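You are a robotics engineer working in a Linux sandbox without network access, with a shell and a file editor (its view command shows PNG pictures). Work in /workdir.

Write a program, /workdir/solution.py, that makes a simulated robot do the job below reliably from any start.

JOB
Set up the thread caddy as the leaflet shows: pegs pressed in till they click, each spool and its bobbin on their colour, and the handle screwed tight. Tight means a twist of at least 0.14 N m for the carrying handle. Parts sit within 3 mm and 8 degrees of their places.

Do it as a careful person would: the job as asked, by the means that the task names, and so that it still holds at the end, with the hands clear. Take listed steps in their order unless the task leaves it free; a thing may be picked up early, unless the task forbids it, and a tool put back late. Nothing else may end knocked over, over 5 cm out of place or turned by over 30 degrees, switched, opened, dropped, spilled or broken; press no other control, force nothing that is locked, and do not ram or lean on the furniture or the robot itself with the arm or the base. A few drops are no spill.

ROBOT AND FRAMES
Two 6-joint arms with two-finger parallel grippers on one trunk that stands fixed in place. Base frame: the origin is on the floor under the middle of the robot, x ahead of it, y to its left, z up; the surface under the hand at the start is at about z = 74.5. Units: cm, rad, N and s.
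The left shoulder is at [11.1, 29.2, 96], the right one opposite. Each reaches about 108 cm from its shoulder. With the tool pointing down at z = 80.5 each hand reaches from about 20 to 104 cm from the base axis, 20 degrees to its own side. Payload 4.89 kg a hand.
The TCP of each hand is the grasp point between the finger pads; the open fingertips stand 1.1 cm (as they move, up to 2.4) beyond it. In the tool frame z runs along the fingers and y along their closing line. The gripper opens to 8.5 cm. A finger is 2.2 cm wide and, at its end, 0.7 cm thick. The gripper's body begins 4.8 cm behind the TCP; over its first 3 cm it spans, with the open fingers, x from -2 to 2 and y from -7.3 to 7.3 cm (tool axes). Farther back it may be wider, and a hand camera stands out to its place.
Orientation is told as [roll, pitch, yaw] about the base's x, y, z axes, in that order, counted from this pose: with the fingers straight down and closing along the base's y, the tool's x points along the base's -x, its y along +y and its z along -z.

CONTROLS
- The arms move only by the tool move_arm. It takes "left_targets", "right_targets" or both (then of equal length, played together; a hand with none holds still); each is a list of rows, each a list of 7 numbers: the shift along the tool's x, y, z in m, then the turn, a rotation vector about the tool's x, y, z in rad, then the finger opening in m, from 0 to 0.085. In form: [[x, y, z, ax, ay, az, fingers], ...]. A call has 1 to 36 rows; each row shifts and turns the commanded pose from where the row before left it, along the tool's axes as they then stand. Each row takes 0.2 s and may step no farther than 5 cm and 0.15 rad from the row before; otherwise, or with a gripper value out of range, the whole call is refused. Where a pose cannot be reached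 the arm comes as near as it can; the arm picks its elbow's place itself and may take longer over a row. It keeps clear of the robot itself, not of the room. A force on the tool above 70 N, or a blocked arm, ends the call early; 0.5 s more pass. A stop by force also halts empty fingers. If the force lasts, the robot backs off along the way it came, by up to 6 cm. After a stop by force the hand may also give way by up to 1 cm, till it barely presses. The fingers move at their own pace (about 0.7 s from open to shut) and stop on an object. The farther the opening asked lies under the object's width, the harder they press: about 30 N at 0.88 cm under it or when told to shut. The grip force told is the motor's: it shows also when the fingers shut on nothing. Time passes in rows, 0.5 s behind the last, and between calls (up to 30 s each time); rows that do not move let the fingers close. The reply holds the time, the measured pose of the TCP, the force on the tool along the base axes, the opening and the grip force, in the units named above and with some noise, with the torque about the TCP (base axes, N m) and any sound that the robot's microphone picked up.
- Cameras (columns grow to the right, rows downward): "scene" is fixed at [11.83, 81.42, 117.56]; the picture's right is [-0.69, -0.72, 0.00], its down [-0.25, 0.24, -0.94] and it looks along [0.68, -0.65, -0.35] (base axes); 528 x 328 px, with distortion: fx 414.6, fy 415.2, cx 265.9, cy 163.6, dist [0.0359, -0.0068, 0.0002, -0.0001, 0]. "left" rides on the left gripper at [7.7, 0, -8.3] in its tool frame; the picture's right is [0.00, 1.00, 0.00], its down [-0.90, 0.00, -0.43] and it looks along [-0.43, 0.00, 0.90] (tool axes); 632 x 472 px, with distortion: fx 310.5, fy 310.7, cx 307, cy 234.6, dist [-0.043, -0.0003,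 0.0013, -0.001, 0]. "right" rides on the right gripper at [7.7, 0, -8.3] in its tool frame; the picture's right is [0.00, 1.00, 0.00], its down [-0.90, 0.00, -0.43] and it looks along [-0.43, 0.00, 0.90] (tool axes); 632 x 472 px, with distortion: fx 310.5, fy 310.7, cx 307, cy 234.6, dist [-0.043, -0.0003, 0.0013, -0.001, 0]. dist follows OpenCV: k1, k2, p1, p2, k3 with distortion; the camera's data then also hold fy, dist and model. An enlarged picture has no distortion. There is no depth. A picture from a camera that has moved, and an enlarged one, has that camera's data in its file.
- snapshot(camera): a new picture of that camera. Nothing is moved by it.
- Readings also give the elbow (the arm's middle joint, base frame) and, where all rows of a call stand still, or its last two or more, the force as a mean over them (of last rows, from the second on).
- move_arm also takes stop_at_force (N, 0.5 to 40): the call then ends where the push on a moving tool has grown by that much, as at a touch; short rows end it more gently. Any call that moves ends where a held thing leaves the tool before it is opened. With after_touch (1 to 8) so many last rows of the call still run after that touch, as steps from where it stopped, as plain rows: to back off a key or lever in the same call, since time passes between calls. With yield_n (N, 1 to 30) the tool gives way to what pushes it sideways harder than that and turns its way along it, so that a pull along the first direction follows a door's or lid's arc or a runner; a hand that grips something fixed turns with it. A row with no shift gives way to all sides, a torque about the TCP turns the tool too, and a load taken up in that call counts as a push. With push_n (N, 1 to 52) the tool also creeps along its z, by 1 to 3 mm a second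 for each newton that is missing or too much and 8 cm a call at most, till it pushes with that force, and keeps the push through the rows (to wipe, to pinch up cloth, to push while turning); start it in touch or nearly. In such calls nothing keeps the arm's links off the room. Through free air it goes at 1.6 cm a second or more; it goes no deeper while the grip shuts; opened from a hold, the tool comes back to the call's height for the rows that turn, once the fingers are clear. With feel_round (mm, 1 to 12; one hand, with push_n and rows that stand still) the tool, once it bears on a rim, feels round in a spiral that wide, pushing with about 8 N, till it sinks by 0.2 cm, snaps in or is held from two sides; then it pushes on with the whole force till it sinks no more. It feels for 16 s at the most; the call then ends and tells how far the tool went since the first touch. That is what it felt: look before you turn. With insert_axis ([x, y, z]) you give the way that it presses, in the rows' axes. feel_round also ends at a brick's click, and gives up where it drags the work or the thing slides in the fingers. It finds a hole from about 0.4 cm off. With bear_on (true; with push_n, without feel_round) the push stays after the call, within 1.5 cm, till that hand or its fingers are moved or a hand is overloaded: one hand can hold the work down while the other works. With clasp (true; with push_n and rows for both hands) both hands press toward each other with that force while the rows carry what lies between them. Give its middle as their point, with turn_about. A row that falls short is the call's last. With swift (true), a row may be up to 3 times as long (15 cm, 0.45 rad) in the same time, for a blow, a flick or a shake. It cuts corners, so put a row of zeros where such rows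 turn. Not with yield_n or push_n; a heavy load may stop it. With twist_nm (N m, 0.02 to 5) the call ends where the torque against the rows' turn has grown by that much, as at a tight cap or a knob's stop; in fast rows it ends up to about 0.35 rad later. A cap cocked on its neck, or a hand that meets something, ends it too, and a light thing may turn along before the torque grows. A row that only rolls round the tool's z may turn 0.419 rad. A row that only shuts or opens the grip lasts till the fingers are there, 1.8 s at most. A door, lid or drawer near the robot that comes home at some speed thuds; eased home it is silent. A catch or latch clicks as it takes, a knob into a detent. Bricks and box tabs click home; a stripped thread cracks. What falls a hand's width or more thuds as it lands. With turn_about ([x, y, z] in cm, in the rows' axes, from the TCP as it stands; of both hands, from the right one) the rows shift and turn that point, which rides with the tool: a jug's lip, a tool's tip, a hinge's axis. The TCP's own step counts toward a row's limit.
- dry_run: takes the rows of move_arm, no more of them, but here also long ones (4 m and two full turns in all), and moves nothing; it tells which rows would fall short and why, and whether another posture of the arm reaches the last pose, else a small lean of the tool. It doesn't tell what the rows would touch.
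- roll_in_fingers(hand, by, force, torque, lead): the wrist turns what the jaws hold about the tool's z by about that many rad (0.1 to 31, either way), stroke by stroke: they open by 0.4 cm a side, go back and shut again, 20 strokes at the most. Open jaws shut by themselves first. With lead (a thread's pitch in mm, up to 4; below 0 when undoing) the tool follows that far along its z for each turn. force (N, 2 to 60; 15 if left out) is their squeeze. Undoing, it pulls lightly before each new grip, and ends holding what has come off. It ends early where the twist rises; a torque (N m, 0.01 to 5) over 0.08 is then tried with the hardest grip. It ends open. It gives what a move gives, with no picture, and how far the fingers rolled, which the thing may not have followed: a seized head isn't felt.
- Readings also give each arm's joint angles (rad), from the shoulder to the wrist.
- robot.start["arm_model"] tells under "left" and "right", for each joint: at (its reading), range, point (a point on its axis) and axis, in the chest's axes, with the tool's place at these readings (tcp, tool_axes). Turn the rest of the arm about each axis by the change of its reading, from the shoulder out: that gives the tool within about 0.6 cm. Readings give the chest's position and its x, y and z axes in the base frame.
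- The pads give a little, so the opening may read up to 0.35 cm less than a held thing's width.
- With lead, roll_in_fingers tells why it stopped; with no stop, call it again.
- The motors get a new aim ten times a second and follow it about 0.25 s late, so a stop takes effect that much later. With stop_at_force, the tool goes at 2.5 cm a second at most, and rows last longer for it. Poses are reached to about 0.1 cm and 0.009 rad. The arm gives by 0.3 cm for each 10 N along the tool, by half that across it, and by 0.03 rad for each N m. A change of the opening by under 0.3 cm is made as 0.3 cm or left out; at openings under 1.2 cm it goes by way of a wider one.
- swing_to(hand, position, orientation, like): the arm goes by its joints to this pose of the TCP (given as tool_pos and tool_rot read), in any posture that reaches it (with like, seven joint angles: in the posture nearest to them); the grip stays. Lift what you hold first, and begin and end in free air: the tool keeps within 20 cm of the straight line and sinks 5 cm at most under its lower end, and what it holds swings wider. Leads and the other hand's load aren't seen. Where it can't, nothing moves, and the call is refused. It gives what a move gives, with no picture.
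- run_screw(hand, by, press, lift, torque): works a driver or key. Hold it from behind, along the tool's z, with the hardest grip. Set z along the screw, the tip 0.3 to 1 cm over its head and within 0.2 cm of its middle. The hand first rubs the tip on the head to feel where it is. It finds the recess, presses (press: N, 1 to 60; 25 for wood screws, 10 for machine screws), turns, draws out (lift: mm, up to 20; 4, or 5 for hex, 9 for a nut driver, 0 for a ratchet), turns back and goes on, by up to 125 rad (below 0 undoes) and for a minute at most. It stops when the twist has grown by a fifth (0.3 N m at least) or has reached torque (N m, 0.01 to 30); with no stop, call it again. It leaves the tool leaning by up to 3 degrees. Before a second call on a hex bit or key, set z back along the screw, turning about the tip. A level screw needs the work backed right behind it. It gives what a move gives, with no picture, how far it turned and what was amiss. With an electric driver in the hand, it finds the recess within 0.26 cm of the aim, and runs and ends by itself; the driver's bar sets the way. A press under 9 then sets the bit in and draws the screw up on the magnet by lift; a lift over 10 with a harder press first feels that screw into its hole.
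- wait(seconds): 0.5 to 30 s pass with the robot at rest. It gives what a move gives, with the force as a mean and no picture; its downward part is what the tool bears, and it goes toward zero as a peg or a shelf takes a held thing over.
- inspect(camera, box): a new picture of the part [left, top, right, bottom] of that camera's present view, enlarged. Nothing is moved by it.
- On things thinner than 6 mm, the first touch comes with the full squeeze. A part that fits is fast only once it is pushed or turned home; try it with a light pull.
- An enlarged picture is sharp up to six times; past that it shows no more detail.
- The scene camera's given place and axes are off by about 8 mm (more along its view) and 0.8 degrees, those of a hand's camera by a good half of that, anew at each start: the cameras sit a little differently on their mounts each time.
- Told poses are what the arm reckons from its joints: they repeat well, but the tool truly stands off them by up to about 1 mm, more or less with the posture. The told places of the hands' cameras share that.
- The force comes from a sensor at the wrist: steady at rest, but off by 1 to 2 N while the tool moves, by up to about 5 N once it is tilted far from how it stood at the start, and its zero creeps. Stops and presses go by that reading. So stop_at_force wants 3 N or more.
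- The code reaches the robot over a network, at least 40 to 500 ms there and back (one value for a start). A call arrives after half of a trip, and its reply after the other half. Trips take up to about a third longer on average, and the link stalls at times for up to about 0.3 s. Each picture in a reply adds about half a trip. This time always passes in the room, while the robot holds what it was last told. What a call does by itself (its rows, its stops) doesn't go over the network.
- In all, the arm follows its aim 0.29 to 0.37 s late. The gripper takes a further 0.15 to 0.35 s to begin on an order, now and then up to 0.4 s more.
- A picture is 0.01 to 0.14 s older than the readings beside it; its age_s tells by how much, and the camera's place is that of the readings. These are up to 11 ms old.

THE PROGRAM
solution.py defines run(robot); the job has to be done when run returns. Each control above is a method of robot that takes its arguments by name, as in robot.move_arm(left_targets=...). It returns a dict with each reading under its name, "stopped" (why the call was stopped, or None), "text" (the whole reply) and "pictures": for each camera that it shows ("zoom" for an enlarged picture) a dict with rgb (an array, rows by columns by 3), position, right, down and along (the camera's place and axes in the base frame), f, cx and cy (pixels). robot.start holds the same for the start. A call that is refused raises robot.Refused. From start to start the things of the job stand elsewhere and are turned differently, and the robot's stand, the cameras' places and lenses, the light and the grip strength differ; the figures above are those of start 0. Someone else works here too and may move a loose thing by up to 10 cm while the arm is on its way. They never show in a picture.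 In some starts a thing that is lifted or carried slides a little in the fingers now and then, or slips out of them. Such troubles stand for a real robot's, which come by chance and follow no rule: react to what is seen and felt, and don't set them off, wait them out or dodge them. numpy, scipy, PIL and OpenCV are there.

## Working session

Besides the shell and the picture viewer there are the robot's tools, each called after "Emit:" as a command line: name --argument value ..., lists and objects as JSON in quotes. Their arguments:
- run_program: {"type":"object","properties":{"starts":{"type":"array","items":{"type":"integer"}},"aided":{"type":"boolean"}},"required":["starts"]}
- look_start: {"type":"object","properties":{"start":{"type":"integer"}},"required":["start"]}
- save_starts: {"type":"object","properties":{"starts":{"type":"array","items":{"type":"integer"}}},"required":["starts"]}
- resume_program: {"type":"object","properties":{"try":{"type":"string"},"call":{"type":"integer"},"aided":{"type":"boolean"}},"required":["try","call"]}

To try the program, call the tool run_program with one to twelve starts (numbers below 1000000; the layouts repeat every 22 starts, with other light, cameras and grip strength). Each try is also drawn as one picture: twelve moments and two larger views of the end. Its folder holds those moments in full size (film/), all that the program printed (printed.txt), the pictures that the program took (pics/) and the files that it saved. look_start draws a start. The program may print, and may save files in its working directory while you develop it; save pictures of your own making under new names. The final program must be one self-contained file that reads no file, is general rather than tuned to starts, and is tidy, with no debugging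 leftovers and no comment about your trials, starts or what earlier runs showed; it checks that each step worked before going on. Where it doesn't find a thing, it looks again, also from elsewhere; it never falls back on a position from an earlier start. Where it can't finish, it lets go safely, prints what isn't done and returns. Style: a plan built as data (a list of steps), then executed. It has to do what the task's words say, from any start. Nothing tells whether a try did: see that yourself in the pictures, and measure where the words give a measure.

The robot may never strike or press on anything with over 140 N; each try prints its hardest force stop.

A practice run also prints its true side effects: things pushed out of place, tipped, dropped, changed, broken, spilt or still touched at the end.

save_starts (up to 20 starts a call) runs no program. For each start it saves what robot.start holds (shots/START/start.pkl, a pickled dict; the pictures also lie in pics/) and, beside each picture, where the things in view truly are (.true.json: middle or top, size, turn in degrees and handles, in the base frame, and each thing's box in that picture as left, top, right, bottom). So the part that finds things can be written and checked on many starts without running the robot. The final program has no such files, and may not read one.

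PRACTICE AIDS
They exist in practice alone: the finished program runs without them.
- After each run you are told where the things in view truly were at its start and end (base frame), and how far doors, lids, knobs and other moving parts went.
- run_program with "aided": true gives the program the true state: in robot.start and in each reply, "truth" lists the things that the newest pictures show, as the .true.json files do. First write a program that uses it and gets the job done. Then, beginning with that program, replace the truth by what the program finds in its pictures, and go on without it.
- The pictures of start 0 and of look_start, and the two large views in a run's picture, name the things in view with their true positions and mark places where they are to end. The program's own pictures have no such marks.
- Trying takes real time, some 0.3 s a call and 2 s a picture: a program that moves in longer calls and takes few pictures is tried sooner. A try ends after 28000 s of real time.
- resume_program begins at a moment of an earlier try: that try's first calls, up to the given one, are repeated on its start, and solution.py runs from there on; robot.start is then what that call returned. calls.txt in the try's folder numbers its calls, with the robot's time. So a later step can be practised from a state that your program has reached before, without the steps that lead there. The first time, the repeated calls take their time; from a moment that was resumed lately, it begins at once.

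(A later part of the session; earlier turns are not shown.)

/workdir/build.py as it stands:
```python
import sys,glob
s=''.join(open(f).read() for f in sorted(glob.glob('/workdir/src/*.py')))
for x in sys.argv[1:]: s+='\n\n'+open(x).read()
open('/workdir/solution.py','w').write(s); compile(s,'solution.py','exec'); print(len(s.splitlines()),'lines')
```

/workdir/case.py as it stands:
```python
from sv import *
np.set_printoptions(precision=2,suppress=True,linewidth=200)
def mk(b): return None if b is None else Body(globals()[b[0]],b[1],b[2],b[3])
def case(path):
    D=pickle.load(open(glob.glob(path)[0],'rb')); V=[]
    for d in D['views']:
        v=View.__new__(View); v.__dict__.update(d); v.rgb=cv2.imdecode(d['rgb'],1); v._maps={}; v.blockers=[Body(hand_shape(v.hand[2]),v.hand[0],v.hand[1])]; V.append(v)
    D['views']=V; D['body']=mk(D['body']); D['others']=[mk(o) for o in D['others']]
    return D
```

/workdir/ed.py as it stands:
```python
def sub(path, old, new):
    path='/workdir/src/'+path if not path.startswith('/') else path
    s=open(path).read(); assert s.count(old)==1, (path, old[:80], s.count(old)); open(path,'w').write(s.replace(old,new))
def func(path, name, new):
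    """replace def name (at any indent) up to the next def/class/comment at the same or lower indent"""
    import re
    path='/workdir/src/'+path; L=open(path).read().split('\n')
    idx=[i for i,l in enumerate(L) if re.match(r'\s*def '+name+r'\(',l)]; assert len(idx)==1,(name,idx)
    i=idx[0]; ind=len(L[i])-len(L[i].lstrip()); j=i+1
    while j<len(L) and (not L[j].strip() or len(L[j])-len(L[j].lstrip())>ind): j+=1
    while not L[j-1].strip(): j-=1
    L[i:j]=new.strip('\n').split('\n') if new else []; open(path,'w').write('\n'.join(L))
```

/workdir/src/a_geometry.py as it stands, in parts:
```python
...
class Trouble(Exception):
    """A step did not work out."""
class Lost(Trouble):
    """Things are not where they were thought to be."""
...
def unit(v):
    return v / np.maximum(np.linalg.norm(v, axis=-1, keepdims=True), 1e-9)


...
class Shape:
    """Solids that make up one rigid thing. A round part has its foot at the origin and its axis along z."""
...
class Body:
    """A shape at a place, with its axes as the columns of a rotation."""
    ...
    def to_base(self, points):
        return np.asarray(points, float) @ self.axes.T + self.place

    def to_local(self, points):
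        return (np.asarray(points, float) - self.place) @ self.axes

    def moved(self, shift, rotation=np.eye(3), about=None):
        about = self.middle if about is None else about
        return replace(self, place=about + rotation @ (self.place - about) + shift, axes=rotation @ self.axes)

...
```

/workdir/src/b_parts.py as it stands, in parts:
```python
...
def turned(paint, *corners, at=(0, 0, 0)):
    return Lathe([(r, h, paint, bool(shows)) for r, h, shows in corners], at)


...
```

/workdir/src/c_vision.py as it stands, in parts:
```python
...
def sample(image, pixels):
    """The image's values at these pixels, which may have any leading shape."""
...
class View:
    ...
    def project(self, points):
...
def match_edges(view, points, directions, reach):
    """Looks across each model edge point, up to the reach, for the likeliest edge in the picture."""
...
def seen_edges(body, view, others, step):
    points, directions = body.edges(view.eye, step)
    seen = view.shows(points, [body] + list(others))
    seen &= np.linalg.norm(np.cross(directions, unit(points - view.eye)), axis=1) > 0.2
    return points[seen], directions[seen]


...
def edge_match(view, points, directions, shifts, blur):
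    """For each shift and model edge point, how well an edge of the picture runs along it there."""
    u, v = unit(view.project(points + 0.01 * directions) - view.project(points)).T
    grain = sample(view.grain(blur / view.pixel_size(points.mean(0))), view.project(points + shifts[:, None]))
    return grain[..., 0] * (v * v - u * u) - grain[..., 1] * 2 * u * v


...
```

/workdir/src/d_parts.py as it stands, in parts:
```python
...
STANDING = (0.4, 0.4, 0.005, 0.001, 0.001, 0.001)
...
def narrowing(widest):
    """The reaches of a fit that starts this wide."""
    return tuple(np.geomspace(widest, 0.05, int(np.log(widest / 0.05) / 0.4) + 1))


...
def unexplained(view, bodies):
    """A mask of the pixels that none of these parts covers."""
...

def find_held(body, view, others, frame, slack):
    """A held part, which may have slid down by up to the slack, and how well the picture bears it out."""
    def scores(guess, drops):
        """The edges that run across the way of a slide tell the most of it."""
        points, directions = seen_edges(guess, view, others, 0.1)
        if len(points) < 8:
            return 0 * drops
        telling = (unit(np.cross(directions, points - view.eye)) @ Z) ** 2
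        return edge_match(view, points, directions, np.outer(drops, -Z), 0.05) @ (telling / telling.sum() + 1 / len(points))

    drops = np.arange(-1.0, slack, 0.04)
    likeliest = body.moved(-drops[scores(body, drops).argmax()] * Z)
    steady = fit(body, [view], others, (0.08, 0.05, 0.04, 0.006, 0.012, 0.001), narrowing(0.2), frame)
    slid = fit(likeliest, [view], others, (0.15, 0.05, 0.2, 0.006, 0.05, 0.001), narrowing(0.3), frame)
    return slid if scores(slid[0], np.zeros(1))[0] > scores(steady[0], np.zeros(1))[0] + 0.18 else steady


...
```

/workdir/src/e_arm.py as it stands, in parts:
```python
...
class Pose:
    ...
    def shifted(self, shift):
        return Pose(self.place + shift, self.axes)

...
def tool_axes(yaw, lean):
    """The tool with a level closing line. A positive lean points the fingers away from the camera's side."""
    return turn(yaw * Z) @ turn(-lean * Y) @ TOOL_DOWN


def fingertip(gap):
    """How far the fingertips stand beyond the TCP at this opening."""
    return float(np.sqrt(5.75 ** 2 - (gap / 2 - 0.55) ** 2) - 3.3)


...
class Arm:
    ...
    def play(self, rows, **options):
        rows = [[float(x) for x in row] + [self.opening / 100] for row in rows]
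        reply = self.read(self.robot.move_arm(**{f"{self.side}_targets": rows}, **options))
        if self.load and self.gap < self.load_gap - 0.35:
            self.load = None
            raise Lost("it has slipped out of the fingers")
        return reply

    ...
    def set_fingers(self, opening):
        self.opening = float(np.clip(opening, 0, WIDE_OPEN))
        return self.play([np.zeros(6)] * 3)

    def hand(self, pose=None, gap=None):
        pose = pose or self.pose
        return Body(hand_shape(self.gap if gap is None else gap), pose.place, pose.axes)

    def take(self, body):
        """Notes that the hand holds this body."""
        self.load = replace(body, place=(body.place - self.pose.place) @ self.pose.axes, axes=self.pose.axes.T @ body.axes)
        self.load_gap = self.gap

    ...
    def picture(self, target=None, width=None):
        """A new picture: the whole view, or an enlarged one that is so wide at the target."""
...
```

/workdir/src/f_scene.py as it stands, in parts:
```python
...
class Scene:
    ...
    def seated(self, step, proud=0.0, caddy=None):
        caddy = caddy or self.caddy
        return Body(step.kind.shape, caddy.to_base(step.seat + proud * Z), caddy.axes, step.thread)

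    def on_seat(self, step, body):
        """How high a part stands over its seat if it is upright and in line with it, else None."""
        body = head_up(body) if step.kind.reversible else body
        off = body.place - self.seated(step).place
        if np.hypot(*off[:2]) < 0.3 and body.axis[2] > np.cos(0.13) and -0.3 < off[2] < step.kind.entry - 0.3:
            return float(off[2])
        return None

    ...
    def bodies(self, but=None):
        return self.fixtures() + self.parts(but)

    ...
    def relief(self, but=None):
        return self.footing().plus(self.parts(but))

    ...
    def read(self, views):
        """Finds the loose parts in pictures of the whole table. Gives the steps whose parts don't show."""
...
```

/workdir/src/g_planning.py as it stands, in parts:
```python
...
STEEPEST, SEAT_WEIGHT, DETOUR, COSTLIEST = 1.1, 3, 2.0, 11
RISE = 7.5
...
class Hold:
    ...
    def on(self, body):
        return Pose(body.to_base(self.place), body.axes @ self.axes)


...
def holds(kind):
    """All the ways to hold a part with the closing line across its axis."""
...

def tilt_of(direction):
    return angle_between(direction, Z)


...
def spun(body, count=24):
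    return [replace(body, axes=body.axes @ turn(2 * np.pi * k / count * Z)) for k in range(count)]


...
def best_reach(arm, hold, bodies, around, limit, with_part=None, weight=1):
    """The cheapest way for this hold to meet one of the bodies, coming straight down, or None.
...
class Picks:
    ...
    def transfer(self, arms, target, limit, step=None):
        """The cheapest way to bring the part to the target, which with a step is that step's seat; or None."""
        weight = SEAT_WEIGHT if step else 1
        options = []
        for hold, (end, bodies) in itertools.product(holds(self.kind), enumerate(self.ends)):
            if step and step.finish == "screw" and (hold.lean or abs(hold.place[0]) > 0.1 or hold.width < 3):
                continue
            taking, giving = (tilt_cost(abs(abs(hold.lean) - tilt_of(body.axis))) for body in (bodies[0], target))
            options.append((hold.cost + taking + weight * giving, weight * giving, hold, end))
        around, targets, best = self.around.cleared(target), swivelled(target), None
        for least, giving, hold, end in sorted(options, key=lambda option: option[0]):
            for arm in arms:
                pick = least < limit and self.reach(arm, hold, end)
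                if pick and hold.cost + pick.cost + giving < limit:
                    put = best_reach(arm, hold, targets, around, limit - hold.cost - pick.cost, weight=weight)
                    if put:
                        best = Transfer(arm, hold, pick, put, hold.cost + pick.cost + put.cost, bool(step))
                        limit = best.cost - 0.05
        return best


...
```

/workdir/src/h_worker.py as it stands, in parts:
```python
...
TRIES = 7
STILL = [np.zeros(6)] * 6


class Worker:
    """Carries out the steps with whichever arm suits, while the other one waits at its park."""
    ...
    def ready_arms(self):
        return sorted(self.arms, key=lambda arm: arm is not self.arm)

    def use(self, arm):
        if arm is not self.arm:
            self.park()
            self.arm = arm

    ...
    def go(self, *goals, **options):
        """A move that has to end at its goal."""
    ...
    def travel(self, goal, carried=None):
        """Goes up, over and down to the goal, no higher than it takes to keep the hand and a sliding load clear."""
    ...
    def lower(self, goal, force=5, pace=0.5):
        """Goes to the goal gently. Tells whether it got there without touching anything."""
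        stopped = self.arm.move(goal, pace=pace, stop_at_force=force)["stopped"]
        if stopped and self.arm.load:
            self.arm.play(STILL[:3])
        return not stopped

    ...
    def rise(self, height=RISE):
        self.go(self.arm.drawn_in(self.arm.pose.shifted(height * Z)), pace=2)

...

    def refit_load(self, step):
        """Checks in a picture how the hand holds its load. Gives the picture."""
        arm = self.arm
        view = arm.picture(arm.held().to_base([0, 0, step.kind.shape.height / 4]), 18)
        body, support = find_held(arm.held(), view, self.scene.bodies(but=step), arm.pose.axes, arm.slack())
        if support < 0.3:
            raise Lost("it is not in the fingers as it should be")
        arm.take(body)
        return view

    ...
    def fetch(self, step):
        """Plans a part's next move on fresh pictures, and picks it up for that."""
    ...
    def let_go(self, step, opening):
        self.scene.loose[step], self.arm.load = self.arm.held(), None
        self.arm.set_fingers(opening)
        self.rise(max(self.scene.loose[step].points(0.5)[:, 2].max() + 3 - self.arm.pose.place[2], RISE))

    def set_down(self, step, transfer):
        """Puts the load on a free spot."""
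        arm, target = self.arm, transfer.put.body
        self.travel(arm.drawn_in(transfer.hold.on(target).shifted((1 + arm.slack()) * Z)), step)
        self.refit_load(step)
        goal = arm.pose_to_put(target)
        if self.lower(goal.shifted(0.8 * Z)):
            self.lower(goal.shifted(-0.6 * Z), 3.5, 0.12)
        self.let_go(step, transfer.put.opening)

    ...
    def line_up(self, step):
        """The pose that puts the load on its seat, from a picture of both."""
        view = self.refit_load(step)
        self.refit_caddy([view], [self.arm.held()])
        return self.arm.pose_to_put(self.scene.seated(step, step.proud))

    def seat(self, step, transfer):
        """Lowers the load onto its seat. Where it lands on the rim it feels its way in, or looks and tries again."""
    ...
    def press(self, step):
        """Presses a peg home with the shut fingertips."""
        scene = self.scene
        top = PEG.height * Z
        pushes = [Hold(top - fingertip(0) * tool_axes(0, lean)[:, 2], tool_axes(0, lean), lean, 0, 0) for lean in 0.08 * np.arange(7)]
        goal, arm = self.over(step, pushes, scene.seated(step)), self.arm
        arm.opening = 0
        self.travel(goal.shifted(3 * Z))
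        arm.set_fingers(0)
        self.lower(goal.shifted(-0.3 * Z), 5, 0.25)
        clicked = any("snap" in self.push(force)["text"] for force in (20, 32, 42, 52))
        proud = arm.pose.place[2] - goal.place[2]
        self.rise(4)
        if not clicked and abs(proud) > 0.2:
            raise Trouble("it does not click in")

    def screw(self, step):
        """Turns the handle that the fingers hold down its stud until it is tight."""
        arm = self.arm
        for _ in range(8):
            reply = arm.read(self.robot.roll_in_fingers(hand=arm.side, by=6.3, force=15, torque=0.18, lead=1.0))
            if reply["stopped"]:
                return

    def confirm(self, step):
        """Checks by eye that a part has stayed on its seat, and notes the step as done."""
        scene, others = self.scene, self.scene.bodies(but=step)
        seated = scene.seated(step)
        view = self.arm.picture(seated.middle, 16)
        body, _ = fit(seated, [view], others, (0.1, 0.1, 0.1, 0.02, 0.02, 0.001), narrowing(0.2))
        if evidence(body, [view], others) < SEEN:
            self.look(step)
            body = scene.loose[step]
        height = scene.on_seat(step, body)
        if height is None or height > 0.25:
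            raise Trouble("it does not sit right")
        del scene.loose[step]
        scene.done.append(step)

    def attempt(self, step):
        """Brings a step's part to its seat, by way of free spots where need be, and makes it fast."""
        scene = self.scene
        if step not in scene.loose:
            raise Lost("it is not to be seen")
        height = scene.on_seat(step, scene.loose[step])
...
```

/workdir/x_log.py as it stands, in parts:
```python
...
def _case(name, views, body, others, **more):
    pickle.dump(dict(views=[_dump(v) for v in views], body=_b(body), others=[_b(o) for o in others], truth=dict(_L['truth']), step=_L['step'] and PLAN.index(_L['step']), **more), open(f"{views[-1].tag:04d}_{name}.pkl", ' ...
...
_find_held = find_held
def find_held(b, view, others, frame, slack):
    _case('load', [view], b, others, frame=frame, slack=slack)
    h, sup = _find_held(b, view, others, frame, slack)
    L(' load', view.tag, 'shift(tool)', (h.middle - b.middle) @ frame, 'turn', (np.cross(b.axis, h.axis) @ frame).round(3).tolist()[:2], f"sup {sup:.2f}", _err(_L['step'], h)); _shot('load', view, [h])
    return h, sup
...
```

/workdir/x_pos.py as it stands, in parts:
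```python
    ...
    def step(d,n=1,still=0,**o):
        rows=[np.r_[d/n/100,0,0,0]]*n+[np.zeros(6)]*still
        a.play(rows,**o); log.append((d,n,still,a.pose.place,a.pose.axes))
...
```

View /workdir/v/s.png

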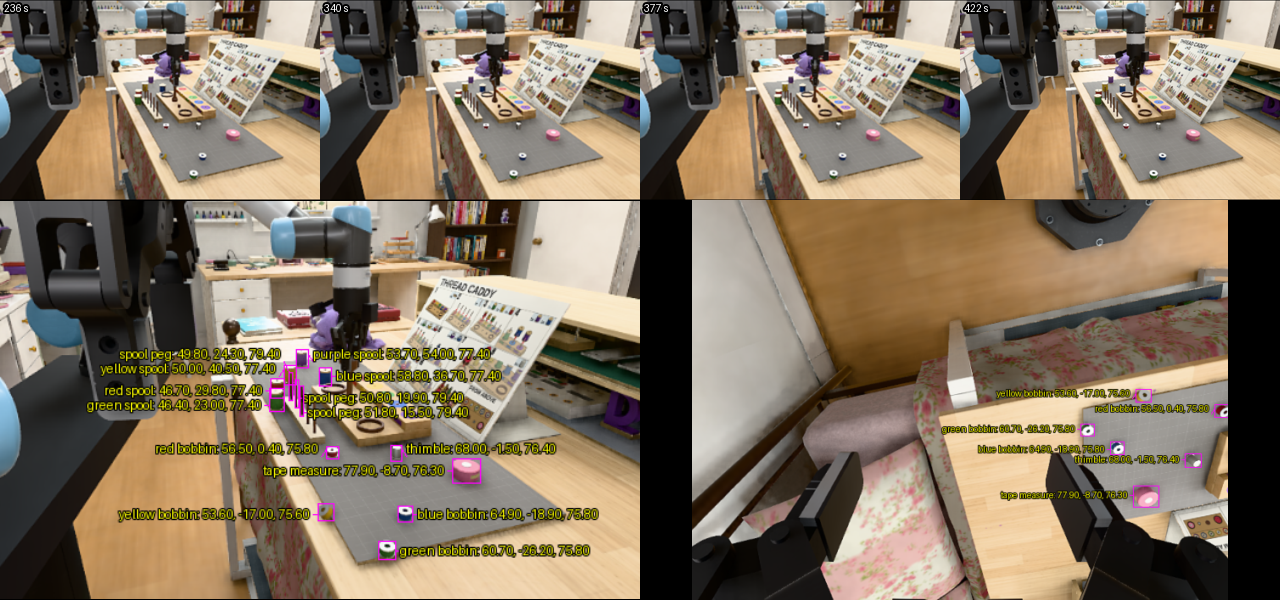

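```bash
cd /workdir && export OMP_NUM_THREADS=1 OPENBLAS_NUM_THREADS=1
cat > hfit2.py <<'E'
from case import *
groups=[]
for r,n in (('26',(85,87,89)),('0',(69,71,73)),('5',(68,70,72))):
    Ds=[case(f'runs/019_start{r}/{k:04d}_*.pkl') for k in n]; groups.append((Ds[0]['body'],sum([D['views'] for D in Ds],[]),Ds[0]['others']))
C=np.array([(0.3, 0, 1), (1.32, 0, 1), (1.32, 1.2, 1), (1.2, 1.2, 0), (0.7, 2.0, 0), (0.58, 4.9, 0),(0.78, 7.3, 0), (1.57, 8.2, 0), (1.69, 9.1, 0), (1.55, 10.0, 1), (0.85, 10.5, 0), (0, 10.5, 0),(0, 1, 0), (0.3, 1, 0)],float)
P=[[(1,0),(2,0)],[(2,1),(3,1)],[(4,0)],[(5,0)],[(6,0)],[(6,1)],[(7,0)],[(7,1)],[(8,0)],[(8,1)],[(9,0)],[(9,1)],[(10,0)],[(10,1),(11,1)],[(k,1) for k in range(6,12)],[(k,1) for k in range(8,12)]]
def cost(C):
    S=Shape(turned('brown',*C)); t=[]
    for b,V,O in groups:
        b=Body(S,np.r_[b.place[:2],MAT_Z]); b,_=fit(b,V,[],STANDING,(.15,.08),step=.3)
        for v in V:
            e=match_edges(v,*seen_edges(b,v,[],.3),.1); t.append(np.mean(e.weights*np.exp(-(e.offsets/.04)**2)))
    return np.mean(t)
best=cost(C); print(best)
for d in (.08,.04,.02):
    for p in P[::-1]:
        for sg in (1,-1):
            while True:
                T=C.copy()
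                for ij in p: T[ij]+=sg*d*(1 if ij[1] else .5)
                c=cost(T)
                if c>best+.001: best,C=c,T
                else: break
    print(best,C[:12,:2].round(2).tolist(),flush=True)
E
timeout 560 python hfit2.py > hfit2.txt 2>&1 &
python - <<'E'
from ed import *
func('d_parts.py','find_held','''
def find_held(body, view, others, jaws, slack):
    """A held part, which may have slid down by up to the slack, and how well the picture bears it out.

    Between the jaws only the edges that run across the way of a slide tell of it: the others pass for the fingers'.
    """
    in_the_open = unexplained(view, [jaws]).astype(np.float32)

    def scores(guess, shifts=np.zeros((1, 3))):
        points, directions = seen_edges(guess, view, others, 0.1)
        if len(points) < 8:
            return np.full(len(shifts), -np.inf)
        along, down = (unit(view.project(points + 0.01 * way) - view.project(points)) for way in (directions, Z))
        telling = np.abs((along * down).sum(1)) < 0.8
        counts = np.maximum(sample(in_the_open, view.project(points + shifts[:, None])), telling)
        return ((edge_match(view, points, directions, shifts, 0.03) - 0.3) * counts).sum(1) / max(telling.sum(), 8)

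    drops = np.outer(np.arange(-1.0, slack, 0.03), -Z)
    likeliest = body.moved(drops[scores(body, drops).argmax()])
    steady = fit(body, [view], others, (0.08, 0.05, 0.04, 0.006, 0.012, 0.001), narrowing(0.2), jaws.axes)
    slid = fit(likeliest, [view], others, (0.15, 0.05, 0.2, 0.006, 0.03, 0.001), narrowing(0.2), jaws.axes)
    return slid if scores(slid[0])[0] > scores(steady[0])[0] + 0.1 else steady
''')
sub('e_arm.py','''    def take(self''','''    def jaws(self):
        """The fingers and the space between them."""
        half = self.gap / 2 + 0.7
        return Body(Shape(Box((-1, 1), (-half, half), (-4.8, fingertip(self.gap) - 0.2))), self.pose.place, self.pose.axes)

    def take(self''')
sub('h_worker.py','arm.pose.axes, arm.slack())','arm.jaws(), arm.slack())')
sub('/workdir/x_log.py','''def find_held(b, view, others, frame, slack):
    _case('load', [view], b, others, frame=frame, slack=slack)
    h, sup = _find_held(b, view, others, frame, slack)''','''def find_held(b, view, others, jaws, slack):
    frame = jaws.axes; _case('load', [view], b, others, frame=frame, slack=slack)
    h, sup = _find_held(b, view, others, jaws, slack)''')
E
cat > t4.py <<'E'
from case import *
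import sys
def jaws(v):
    half=v.hand[2]/2+.7; return Body(Shape(Box((-1,1),(-half,half),(-4.8,fingertip(v.hand[2])-.2))),v.hand[0],v.hand[1])
if __name__=='__main__':
  for f in sorted(f for g in sys.argv[2:] for f in glob.glob(g)):
    D=case(f); v=D['views'][0]; b=D['body']; frame=v.hand[1]; name=[k for k,x in globals().items() if x is b.shape][0][:4]
    if sys.argv[1] not in ('all',name): continue
    slack=float(np.clip(b.points(.5)[:,2].max()-v.blockers[0].points(.35)[:,2].min(),.5,5.5))
    h,sup=find_held(b,v,D['others'],jaws(v),slack)
    t=min(D['truth'].values(),key=lambda t:np.linalg.norm(h.middle-t['centre'])); e=h.to_base([0,0,h.shape.height/2])-t['centre']
    print(f[5:-9],name,(h.middle-b.middle)@frame,(np.cross(b.axis,h.axis)@frame).round(3).tolist()[:2],f'{sup:.2f}',e@frame if np.linalg.norm(e[:2])<2 else '',
      'up:',[round(float((find_held(b.moved(d*Z),v,D['others'],jaws(v),slack+d)[0].middle-h.middle)[2]),2) for d in (-.6,.3,.6,1.5)])
E
python t4.py PEG 'runs/01[5-8]*/*_load.pkl' | grep -v "018_start2/01[012][8260]"; wait; cat hfit2.txt
```

```text
016_start22/0058 PEG [ 0.05 -0.02  1.58] [0.003, 0.049] 0.57  up: [0.0, 0.0, -0.28, -0.28]
016_start23/0058 PEG [-0.01 -0.03  0.02] [0.002, -0.001] 0.50  up: [-0.05, -0.05, 0.61, 1.5]
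016_start24/0057 PEG [0.04 0.   0.03] [-0.004, 0.0] 0.65  up: [-0.08, -0.08, -0.09, -0.09]
016_start24/0061 PEG [-0.03 -0.01  0.02] [-0.0, 0.001] 0.65  up: [-0.09, -0.09, 0.59, 1.51]
016_start24/0065 PEG [0.04 0.04 0.03] [-0.002, 0.011] 0.52  up: [-0.55, 0.31, 0.6, 1.51]
016_start24/0069 PEG [-0.09 -0.03 -0.01] [0.003, 0.006] 0.59  up: [-0.05, -0.05, -0.04, 1.49]
016_start25/0058 PEG [-0.03 -0.03 -0.01] [-0.0, 0.003] 0.47  up: [0.02, 0.28, -1.7, -1.7]
018_start0/0059 PEG [0.04 0.02 0.01] [0.003, -0.001] 0.63  up: [-0.0, -0.0, -0.01, -0.01]
018_start0/0083 PEG [-0.   -0.01  0.  ] [0.004, -0.006] 0.59  up: [0.02, 0.02, 0.03, 0.03]
018_start0/0087 PEG [0.06 0.05 0.06] [-0.0, -0.01] 0.75  up: [0.0, 0.0, -0.03, -0.03]
018_start0/0109 PEG [-0.04  0.   -0.01] [0.001, -0.009] 0.64 [-0.01 -0.03 -0.03] up: [0.06, 0.06, 0.08, 0.08]
018_start0/0132 PEG [-0.05  0.02 -0.01] [0.001, -0.011] 0.74  up: [0.06, 0.06, 0.07, 0.19]
018_start0/0154 PEG [-0.01  0.   -0.02] [0.006, 0.005] 0.64  up: [0.03, 0.03, -1.69, -1.69]
018_start2/0058 PEG [ 0.    0.05 -0.02] [-0.001, 0.012] 0.67  up: [0.0, -0.0, -0.0, -0.0]
018_start2/0082 PEG [-0.    0.06 -0.02] [-0.001, 0.008] 0.69  up: [0.03, 0.03, 0.01, 0.0]
018_start2/0104 PEG [0.05 0.07 0.01] [0.004, 0.004] 0.65 [-0.03  0.03 -0.01] up: [-0.04, 0.27, 0.06, 0.06]
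018_start26/0058 PEG [-0.01  0.03 -0.01] [-0.0, 0.01] 0.58  up: [-0.01, -0.01, -0.02, -0.03]
018_start26/0080 PEG [-0.03 -0.02 -0.02] [0.001, -0.003] 0.57  up: [0.07, 0.07, 0.07, 0.07]
018_start26/0103 PEG [ 0.02 -0.01 -0.02] [0.004, -0.0] 0.53 [-0.02 -0.09 -0.03] up: [0.07, 0.07, 0.06, 0.06]
018_start26/0125 PEG [-0.   -0.01 -0.02] [-0.001, 0.001] 0.52  up: [0.07, 0.07, 0.57, 1.46]
018_start26/0147 PEG [-0.03 -0.01 -0.02] [0.002, 0.005] 0.54  up: [0.03, 0.03, 0.02, 0.02]
018_start27/0057 PEG [ 0.05  0.02 -0.  ] [0.003, 0.001] 0.60  up: [0.02, 0.02, 0.01, 0.01]
018_start27/0061 PEG [0.09 0.02 0.05] [0.0, -0.014] 0.59  up: [-0.05, -0.05, -1.31, -1.31]
018_start27/0065 PEG [-0.08  0.02 -0.04] [-0.001, 0.015] 0.50  up: [0.22, 0.23, -1.11, -1.11]
018_start27/0069 PEG [ 0.02  0.01 -0.01] [0.012, 0.008] 0.54  up: [0.01, 0.01, 0.02, 1.46]
018_start27/0091 PEG [-0.    0.07 -0.03] [-0.003, 0.007] 0.60  up: [0.08, 0.08, 0.07, 0.07]
0.5741046024115156
0.6781040780604396 [[0.3, 0.0], [1.32, 0.0], [1.32, 1.2], [1.2, 1.2], [0.7, 2.0], [0.58, 4.9], [0.78, 7.3], [1.57, 8.2], [1.69, 9.18], [1.59, 10.08], [0.85, 10.58], [0.0, 10.58]]
0.7082816825133104 [[0.3, 0.0], [1.34, 0.0], [1.34, 1.2], [1.2, 1.2], [0.7, 2.0], [0.58, 4.9], [0.78, 7.3], [1.57, 8.24], [1.67, 9.14], [1.59, 10.04], [0.85, 10.54], [0.0, 10.54]]
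0.712154003572311 [[0.3, 0.0], [1.34, 0.0], [1.34, 1.2], [1.2, 1.2], [0.7, 2.0], [0.58, 4.9], [0.78, 7.3], [1.58, 8.24], [1.68, 9.14], [1.59, 10.04], [0.85, 10.54], [0.0, 10.54]]
```

```bash
cd /workdir && export OMP_NUM_THREADS=1 OPENBLAS_NUM_THREADS=1; cat > t5.py <<'E'
from t4 import *
ims=[]
for g in sys.argv[1:]:
    D=case(f'runs/{g}_load.pkl'); v=D['views'][0]; b=D['body']; J=jaws(v)
    op=unexplained(v,[J]).astype(np.float32)
    points,directions=seen_edges(b,v,D['others'],.1)
    along, down = (unit(v.project(points + 0.01 * way) - v.project(points)) for way in (directions, Z))
    telling = np.abs((along * down).sum(1)) < 0.8; top=b.to_local(points)[:,2]>4
    d=np.arange(-1,5.5,.03); shifts=np.outer(d,-Z); m=edge_match(v,points,directions,shifts,.03)-.3; c=sample(op,v.project(points+shifts[:,None]))
    curves=[(m*(telling&top)).sum(1),(m*(telling&~top)).sum(1),(m*c*~telling).sum(1)]
    u=int(v.project(b.middle)[0]); im=cv2.resize((255*(v.rgb[:,u-45:u+45]/255)**.6).astype(np.uint8),None,fx=2,fy=2,interpolation=cv2.INTER_CUBIC)
    pl=np.full((im.shape[0],130,3),255,np.uint8); rows=v.project(b.place+shifts)[:,1]*2
    for cv,col in zip(curves,((255,0,0),(0,160,0),(0,0,255))): cv2.polylines(pl,[np.c_[50+cv*3,rows].astype(np.int32)],False,col,1,cv2.LINE_AA)
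    for k in range(-1,6): y=int(v.project(b.place-k*Z)[1]*2); cv2.putText(pl,str(k),(0,y+4),0,.4,(0,0,0)); pl[y,45:55]=0
    ims.append(np.hstack([im,pl])); print(g,telling.sum(),(telling&top).sum())
cv2.imwrite('v/s.png',np.hstack(ims)[...,::-1])
E
python t5.py 016_start22/0058 016_start23/0058 016_start25/0058 018_start0/0154 018_start27/0061 018_start26/0125
```

```text
016_start22/0058 24 17
016_start23/0058 23 17
016_start25/0058 22 16
018_start0/0154 24 16
018_start27/0061 24 16
018_start26/0125 21 15
```

View /workdir/v/s.png

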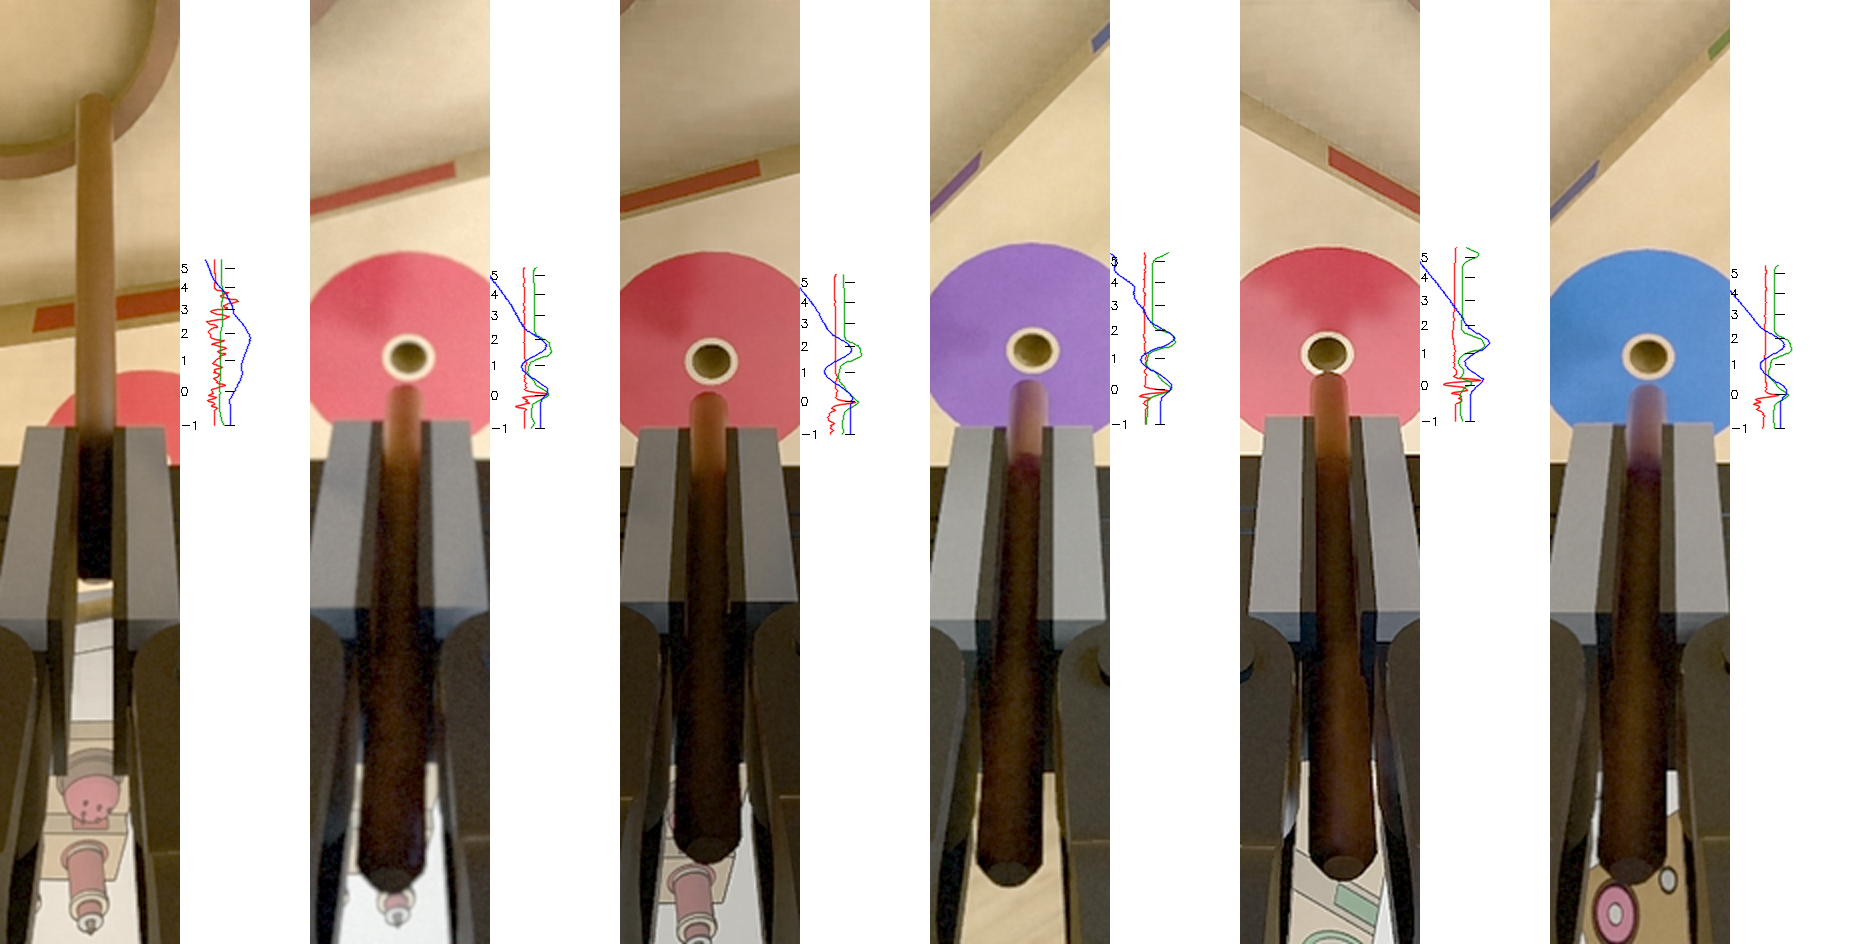

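```bash
cd /workdir && export OMP_NUM_THREADS=1 OPENBLAS_NUM_THREADS=1; python - <<'E'
from ed import *
sub('d_parts.py','''    drops = np.outer(np.arange(-1.0, slack, 0.03), -Z)
    likeliest = body.moved(drops[scores(body, drops).argmax()])
    steady = fit(body, [view], others, (0.08, 0.05, 0.04, 0.006, 0.012, 0.001), narrowing(0.2), jaws.axes)
''','''    steady = fit(body, [view], others, (0.08, 0.05, 0.04, 0.006, 0.012, 0.001), narrowing(0.2), jaws.axes)
    centred = body.moved((steady[0].middle - body.middle) @ jaws.axes[:, 1] * jaws.axes[:, 1])
    drops = np.outer(np.arange(-1.0, slack, 0.03), -Z)
    likeliest = centred.moved(drops[scores(centred, drops).argmax()])
''')
sub('d_parts.py','shifts, 0.03) - 0.3)','shifts, 0.05) - 0.3)')
sub('b_parts.py','''(0.3, 0, 1), (1.32, 0, 1), (1.32, 1.2, 1), (1.2, 1.2, 0), (0.7, 2.0, 0), (0.58, 4.9, 0),
                      (0.78, 7.3, 0), (1.57, 8.2, 0), (1.69, 9.1, 0), (1.55, 10.0, 1), (0.85, 10.5, 0), (0, 10.5, 0),''','''(0.3, 0, 1), (1.34, 0, 1), (1.34, 1.2, 1), (1.2, 1.2, 0), (0.7, 2.0, 0), (0.58, 4.9, 0),
                      (0.78, 7.3, 0), (1.58, 8.25, 0), (1.69, 9.15, 0), (1.59, 10.05, 1), (0.85, 10.55, 0), (0, 10.55, 0),''')
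func('h_worker.py','refit_load','''
    def refit_load(self, step, floor):
        """Checks in a picture how the hand holds its load, which hangs free above this level. Gives the picture."""
        arm, held = self.arm, self.arm.held()
        view = arm.picture(held.to_base([0, 0, step.kind.shape.height / 4]), 18)
        slack = np.clip(held.points(0.5)[:, 2].min() - floor, 0, arm.slack())
        body, support = find_held(held, view, self.scene.bodies(but=step), arm.jaws(), slack)
        if support < 0.3:
            raise Lost("it is not in the fingers as it should be")
        arm.take(body)
        return view
''')
sub('h_worker.py','''        self.refit_load(step)
''','''        self.refit_load(step, MAT_Z)
''')
sub('h_worker.py','''view = self.refit_load(step)
''','''view = self.refit_load(step, self.scene.seated(step, step.kind.entry).place[2])
''')
func('h_worker.py','over','''
    def over(self, step, holds):
        """Turns to the arm that can have the first of these holds on a seated part. Gives the pose for that."""
        around = self.scene.relief(but=step)
        for hold, arm in itertools.product(holds, self.ready_arms()):
            reach = best_reach(arm, hold, spun(self.scene.seated(step)), around, COSTLIEST)
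            if reach:
                self.use(arm)
                return hold.on(reach.body)
        raise Trouble("it is out of reach")
''')
sub('h_worker.py','self.over(step, pushes, scene.seated(step))','self.over(step, pushes)')
func('h_worker.py','screw','''
    def screw(self, step):
        """Runs the handle, which the fingers are at, down its stud until it binds, and tightens it."""
        arm, scene = self.arm, self.scene
        scene.loose[step], arm.load = scene.seated(step, step.proud), None
        square = Pose(np.r_[scene.seated(step).place[:2], arm.pose.place[2]], tool_axes(arm.pose.yaw, 0))
        for turns in range(1, 9):
            reply = arm.read(self.robot.roll_in_fingers(hand=arm.side, by=2 * np.pi, torque=0.12, lead=10 * PITCH))
            arm.opening = arm.gap
            self.go(square.shifted(-min(turns * PITCH, step.proud) * Z))
            if reply["stopped"] and self.tighten():
                return
        raise Trouble("it does not come tight")

    def tighten(self):
        """Turns on bit by bit with the hardest grip. Tells whether the twist, as a mean of readings, shows it tight."""
        arm, start, opening = self.arm, self.arm.pose, self.arm.opening
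        free = np.mean([arm.play(STILL[:2])[f"{arm.side}_moment"][2] for _ in range(3)])
        arm.set_fingers(0)
        twists, best = [], 0.0
        while len(twists) < 30 and best < TWIST_AIM:
            arm.play([np.r_[0, 0, 0, 0.02 * Z]] + STILL[:3])
            twists.append(arm.moment[2] - free)
            best = max(best, sum(twists[-5:]) / 5)
        arm.set_fingers(opening)
        self.go(start)
        return best > TWIST_LEAST
''')
sub('h_worker.py','''STILL = [np.zeros(6)] * 6
''','''STILL = [np.zeros(6)] * 6
# The handle's thread, and the twists in N m that are aimed at and put up with; the job asks for 0.14.
PITCH, TWIST_AIM, TWIST_LEAST = 0.11, 0.23, 0.17
''')
func('h_worker.py','attempt','''
    def bring(self, step):
        """Brings a part onto its seat, by way of free spots where need be. Gives the opening that lets it go there."""
        for _ in range(4):
            transfer = self.fetch(step)
            if transfer.to_seat:
                self.seat(step, transfer)
                return transfer.put.opening
            self.set_down(step, transfer)
        raise Trouble("it does not come any nearer to its seat")

    def attempt(self, step):
        """Seats a step's part, unless it is there already, and makes it fast."""
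        scene = self.scene
        if step not in scene.loose:
            raise Lost("it is not to be seen")
        height = scene.on_seat(step, scene.loose[step])
        there = height is not None and (height < 0.25 or step.finish)
        if step.finish == "screw":
            self.return_to(step) if there else self.bring(step)
            self.screw(step)
            self.rise()
        elif not there:
            self.let_go(step, self.bring(step))
        if step.finish == "press":
            self.press(step)
        self.confirm(step)
''')
sub('h_worker.py','''    def screw(self''','''    def return_to(self, step):
        """Sets the open fingers round the knob of a handle that is on its stud."""
        goal = self.over(step, [hold for hold in holds(step.kind) if turns_true(hold)])
        self.arm.opening = 2 * step.kind.shape.radius + 1.5
        self.travel(goal.shifted(RISE * Z))
        if not self.lower(goal.shifted(step.proud * Z)):
            raise Lost("the fingers met something on their way")

    def screw(self''')
sub('h_worker.py','if height is None or height > 0.25:','if height is None or height > max(0.25, 0.75 * step.proud):')
sub('g_planning.py','''and (hold.lean or abs(hold.place[0]) > 0.1 or hold.width < 3):''','''and not turns_true(hold):''')
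sub('g_planning.py','''def tilt_of(''','''def turns_true(hold):
    """Whether a hold has the handle by its knob and in line with the tool."""
    return hold.lean == 0 and abs(hold.place[0]) < 0.1 and hold.width > 3


def tilt_of(''')
sub('f_scene.py','-0.3 < off[2] < step.kind.entry - 0.3:','-0.3 < off[2] < max(step.kind.entry - 0.5, step.proud + 0.3):')
E
python build.py x_log.py;  python t4.py PEG 'runs/018_start2[67]/*_load.pkl'
```

```text
1940 lines
018_start26/0058 PEG [-0.01  0.03 -0.01] [-0.0, 0.01] 0.58  up: [0.0, 0.01, 0.01, -2.0]
018_start26/0080 PEG [-0.03 -0.02 -0.02] [0.001, -0.003] 0.57  up: [0.06, 0.06, 0.06, 0.06]
018_start26/0103 PEG [ 0.02 -0.01 -0.02] [0.004, -0.0] 0.53 [-0.02 -0.09 -0.03] up: [0.06, 0.07, 0.05, 0.05]
018_start26/0125 PEG [-0.   -0.01 -0.02] [-0.001, 0.001] 0.52  up: [0.06, 0.07, 0.57, 1.46]
018_start26/0147 PEG [-0.03 -0.01 -0.02] [0.002, 0.005] 0.54  up: [-0.03, 0.02, 0.02, 0.01]
018_start27/0057 PEG [ 0.05  0.02 -0.  ] [0.003, 0.001] 0.60  up: [0.02, 0.02, 0.0, 0.0]
018_start27/0061 PEG [0.09 0.02 0.05] [0.0, -0.014] 0.59  up: [-1.26, -1.21, -1.23, -1.23]
018_start27/0065 PEG [-0.08  0.02 -0.04] [-0.001, 0.015] 0.50  up: [0.29, 0.23, -1.1, 1.46]
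018_start27/0069 PEG [ 0.02  0.01 -0.01] [0.012, 0.008] 0.54  up: [0.03, 0.03, 0.58, 1.46]
018_start27/0091 PEG [-0.    0.07 -0.03] [-0.003, 0.007] 0.60  up: [0.08, 0.08, 0.07, 0.07]
```

Emit:
run_program --starts '[22,1,3,8,12,16,20,21]' --aided true

```text
start 22: the simulator could not run this start; take another

start 1: the simulator could not run this start; take another

start 3: the simulator could not run this start; take another

start 8: the simulator could not run this start; take another

start 12: the program ran to its end; ended at 1501 s after 550 calls; force stops 0; side effects: none; picture: runs/021_start12/film.png
truly, at the start (base frame, cm): red spool middle [65.8, 48.8, 77.4], turned -127.0 degrees; red bobbin middle [60.9, 3.0, 75.5], turned -1.0 degrees; yellow spool middle [64.7, 32.6, 77.4], turned -137.0 degrees; yellow bobbin middle [67.0, -26.0, 75.8], turned -57.0 degrees; green spool middle [57.8, 53.0, 77.0], turned 13.0 degrees; green bobbin middle [70.2, -10.1, 75.8], turned -124.0 degrees; blue spool middle [66.0, 43.2, 77.4], turned 98.0 degrees; blue bobbin middle [80.6, -18.4, 75.8], turned 92.0 degrees; purple spool middle [76.9, 52.4, 77.4], turned 132.0 degrees; purple bobbin middle [95.6, -12.7, 75.8], turned -99.0 degrees; pincushion middle [87.9, 41.7, 77.2], turned -75.0 degrees; thimble middle [70.9, 5.6, 76.4], turned 179.0 degrees; tape measure middle [90.5, -28.1, 76.3], turned 58.0 degrees; spool peg middle [65.5, 17.7, 79.4], turned -85.0 degrees; spool peg middle [65.9, 13.2, 79.4], turned -85.0 degrees; spool peg middle [66.3, 8.7, 79.4], turned -85.0 degrees
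truly, at the end (base frame, cm): red spool middle [84.5, 22.0, 81.2], turned 103.0 degrees; red bobbin middle [84.5, 22.0, 84.0], turned -19.0 degrees; yellow spool middle [85.1, 16.2, 81.2], turned 178.0 degrees; yellow bobbin middle [84.9, 16.2, 84.0], turned 13.0 degrees; green spool middle [85.5, 10.4, 81.2], turned -121.0 degrees; green bobbin middle [85.5, 10.4, 84.0], turned -139.0 degrees; blue spool middle [86.0, 4.7, 81.2], turned 54.0 degrees; blue bobbin middle [86.0, 4.6, 84.0], turned 122.0 degrees; purple spool middle [86.4, -1.1, 81.2], turned 87.0 degrees; purple bobbin middle [86.4, -1.2, 84.0], turned -91.0 degrees; pincushion middle [76.3, 20.2, 79.2], turned -91.0 degrees; thimble middle [77.6, 5.1, 78.4], turned 149.0 degrees; tape measure middle [78.2, -1.2, 78.3], turned 58.0 degrees; spool peg middle [84.5, 22.0, 81.6], turned -10.0 degrees; spool peg middle [85.0, 16.2, 81.5], turned -40.0 degrees; spool peg middle [85.5, 10.5, 81.5], turned -41.0 degrees
The red spool: it has been moved.
done 19 real 5245 cpu 137

start 16: the simulator could not run this start; take another

start 20: the simulator could not run this start; take another

start 21: the simulator could not run this start; take another
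```

```bash
cd /workdir; free -m; cat /sys/fs/cgroup/memory.max /sys/fs/cgroup/memory.events 2>/dev/null; nproc; df -h /workdir | tail -1; du -sh runs; for d in runs/021_* runs/018_*; do echo "$d $(grep '==' $d/log.txt | tail -1) | $(tail -1 $d/log.txt | cut -c1-80) | $(stat -c %y $d/log.txt | cut -c12-19) $(ls $d | grep -v 'jpg\|pkl' | tr '\n' ' ')"; done; grep '==' runs/021_start12/log.txt | awk '{printf "%s:%s ", $1, $NF}'; dmesg 2>/dev/null | tail -5; ps aux --sort=-rss | head -5 | cut -c1-200
```

```text
               total        used        free      shared  buff/cache   available
Mem:            3984         285        3789          13          67        3699
Swap:              0           0           0
2
/dev/vda        252G  2.9G   79G   4% /
878M	runs
runs/021_start1  | 67s  caddy [-0.02 -0.02 -0.  ] yaw -0.002 sup 0.81 | 21:45:25 log.txt pics printed.txt solution.py 
runs/021_start12 1229s == handle call 487 real 3874 | 1495s  done  | 23:11:10 calls.txt film film.png log.txt pics printed.txt solution.py 
runs/021_start16  | 48s mount left [ 0.49  0.01  0.45  0.   -0.    0.01] [74.07 11.68 75.2 ] | 21:45:18 log.txt pics printed.txt solution.py 
runs/021_start20  | 66s  caddy [-0.02  0.01 -0.  ] yaw -0.003 sup 0.79 | 21:46:00 log.txt pics printed.txt solution.py 
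runs/021_start21  | 79s  caddy [0.01 0.04 0.  ] yaw 0.004 sup 0.68 | 21:45:46 log.txt pics printed.txt solution.py 
runs/021_start22  | 78s  caddy [0.01 0.06 0.  ] yaw 0.000 sup 0.87 | 21:46:13 log.txt pics printed.txt solution.py 
runs/021_start3  | 83s  caddy [0.05 0.03 0.  ] yaw -0.001 sup 0.88 | 21:45:44 log.txt pics printed.txt solution.py 
runs/021_start8  | 76s  caddy [-0.07 -0.05 -0.  ] yaw 0.000 sup 0.71 | 21:45:36 log.txt pics printed.txt solution.py 
runs/018_start0 718s == green bobbin real 1821 |  | 16:25:36 calls.txt film.png log.txt printed.txt solution.py 
runs/018_start2 178s == peg of the green hole real 237 | 220s    call 118 move {'stop_at_force': 7} z 83.6 F [-1.2  1.2  0.8] Mz 0.03 gap | 16:00:38 log.txt printed.txt solution.py 
runs/018_start26 853s == handle real 1994 |  | 16:31:04 calls.txt film.png log.txt printed.txt solution.py 
runs/018_start27 231s == peg of the green hole real 345 | 231s == peg of the green hole real 345 | 16:00:28 log.txt printed.txt solution.py 
106s:941 201s:1151 262s:1344 321s:1498 380s:1668 449s:1835 594s:2078 650s:2213 710s:2345 768s:2482 828s:2639 874s:2762 925s:2930 973s:3089 1029s:3257 1077s:3419 1130s:3576 1176s:3705 1229s:3874 USER       PID %CPU %MEM    VSZ   RSS TTY      STAT START   TIME COMMAND
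root         1  0.3  0.3  64744 12672 ?        S<Ll 20:47   0:28 /process_api --firecracker-init --addr 0.0.0.0:2024 --max-ws-buffer-size 32768 --block-local-connections --log-vsock-port 5002 --contro
agent    14097  0.0  0.1   7112  4228 ?        R    23:21   0:00 ps aux --sort=-rss
agent    14099  0.0  0.0   7696  3372 ?        S    23:21   0:00 cut -c1-200
```

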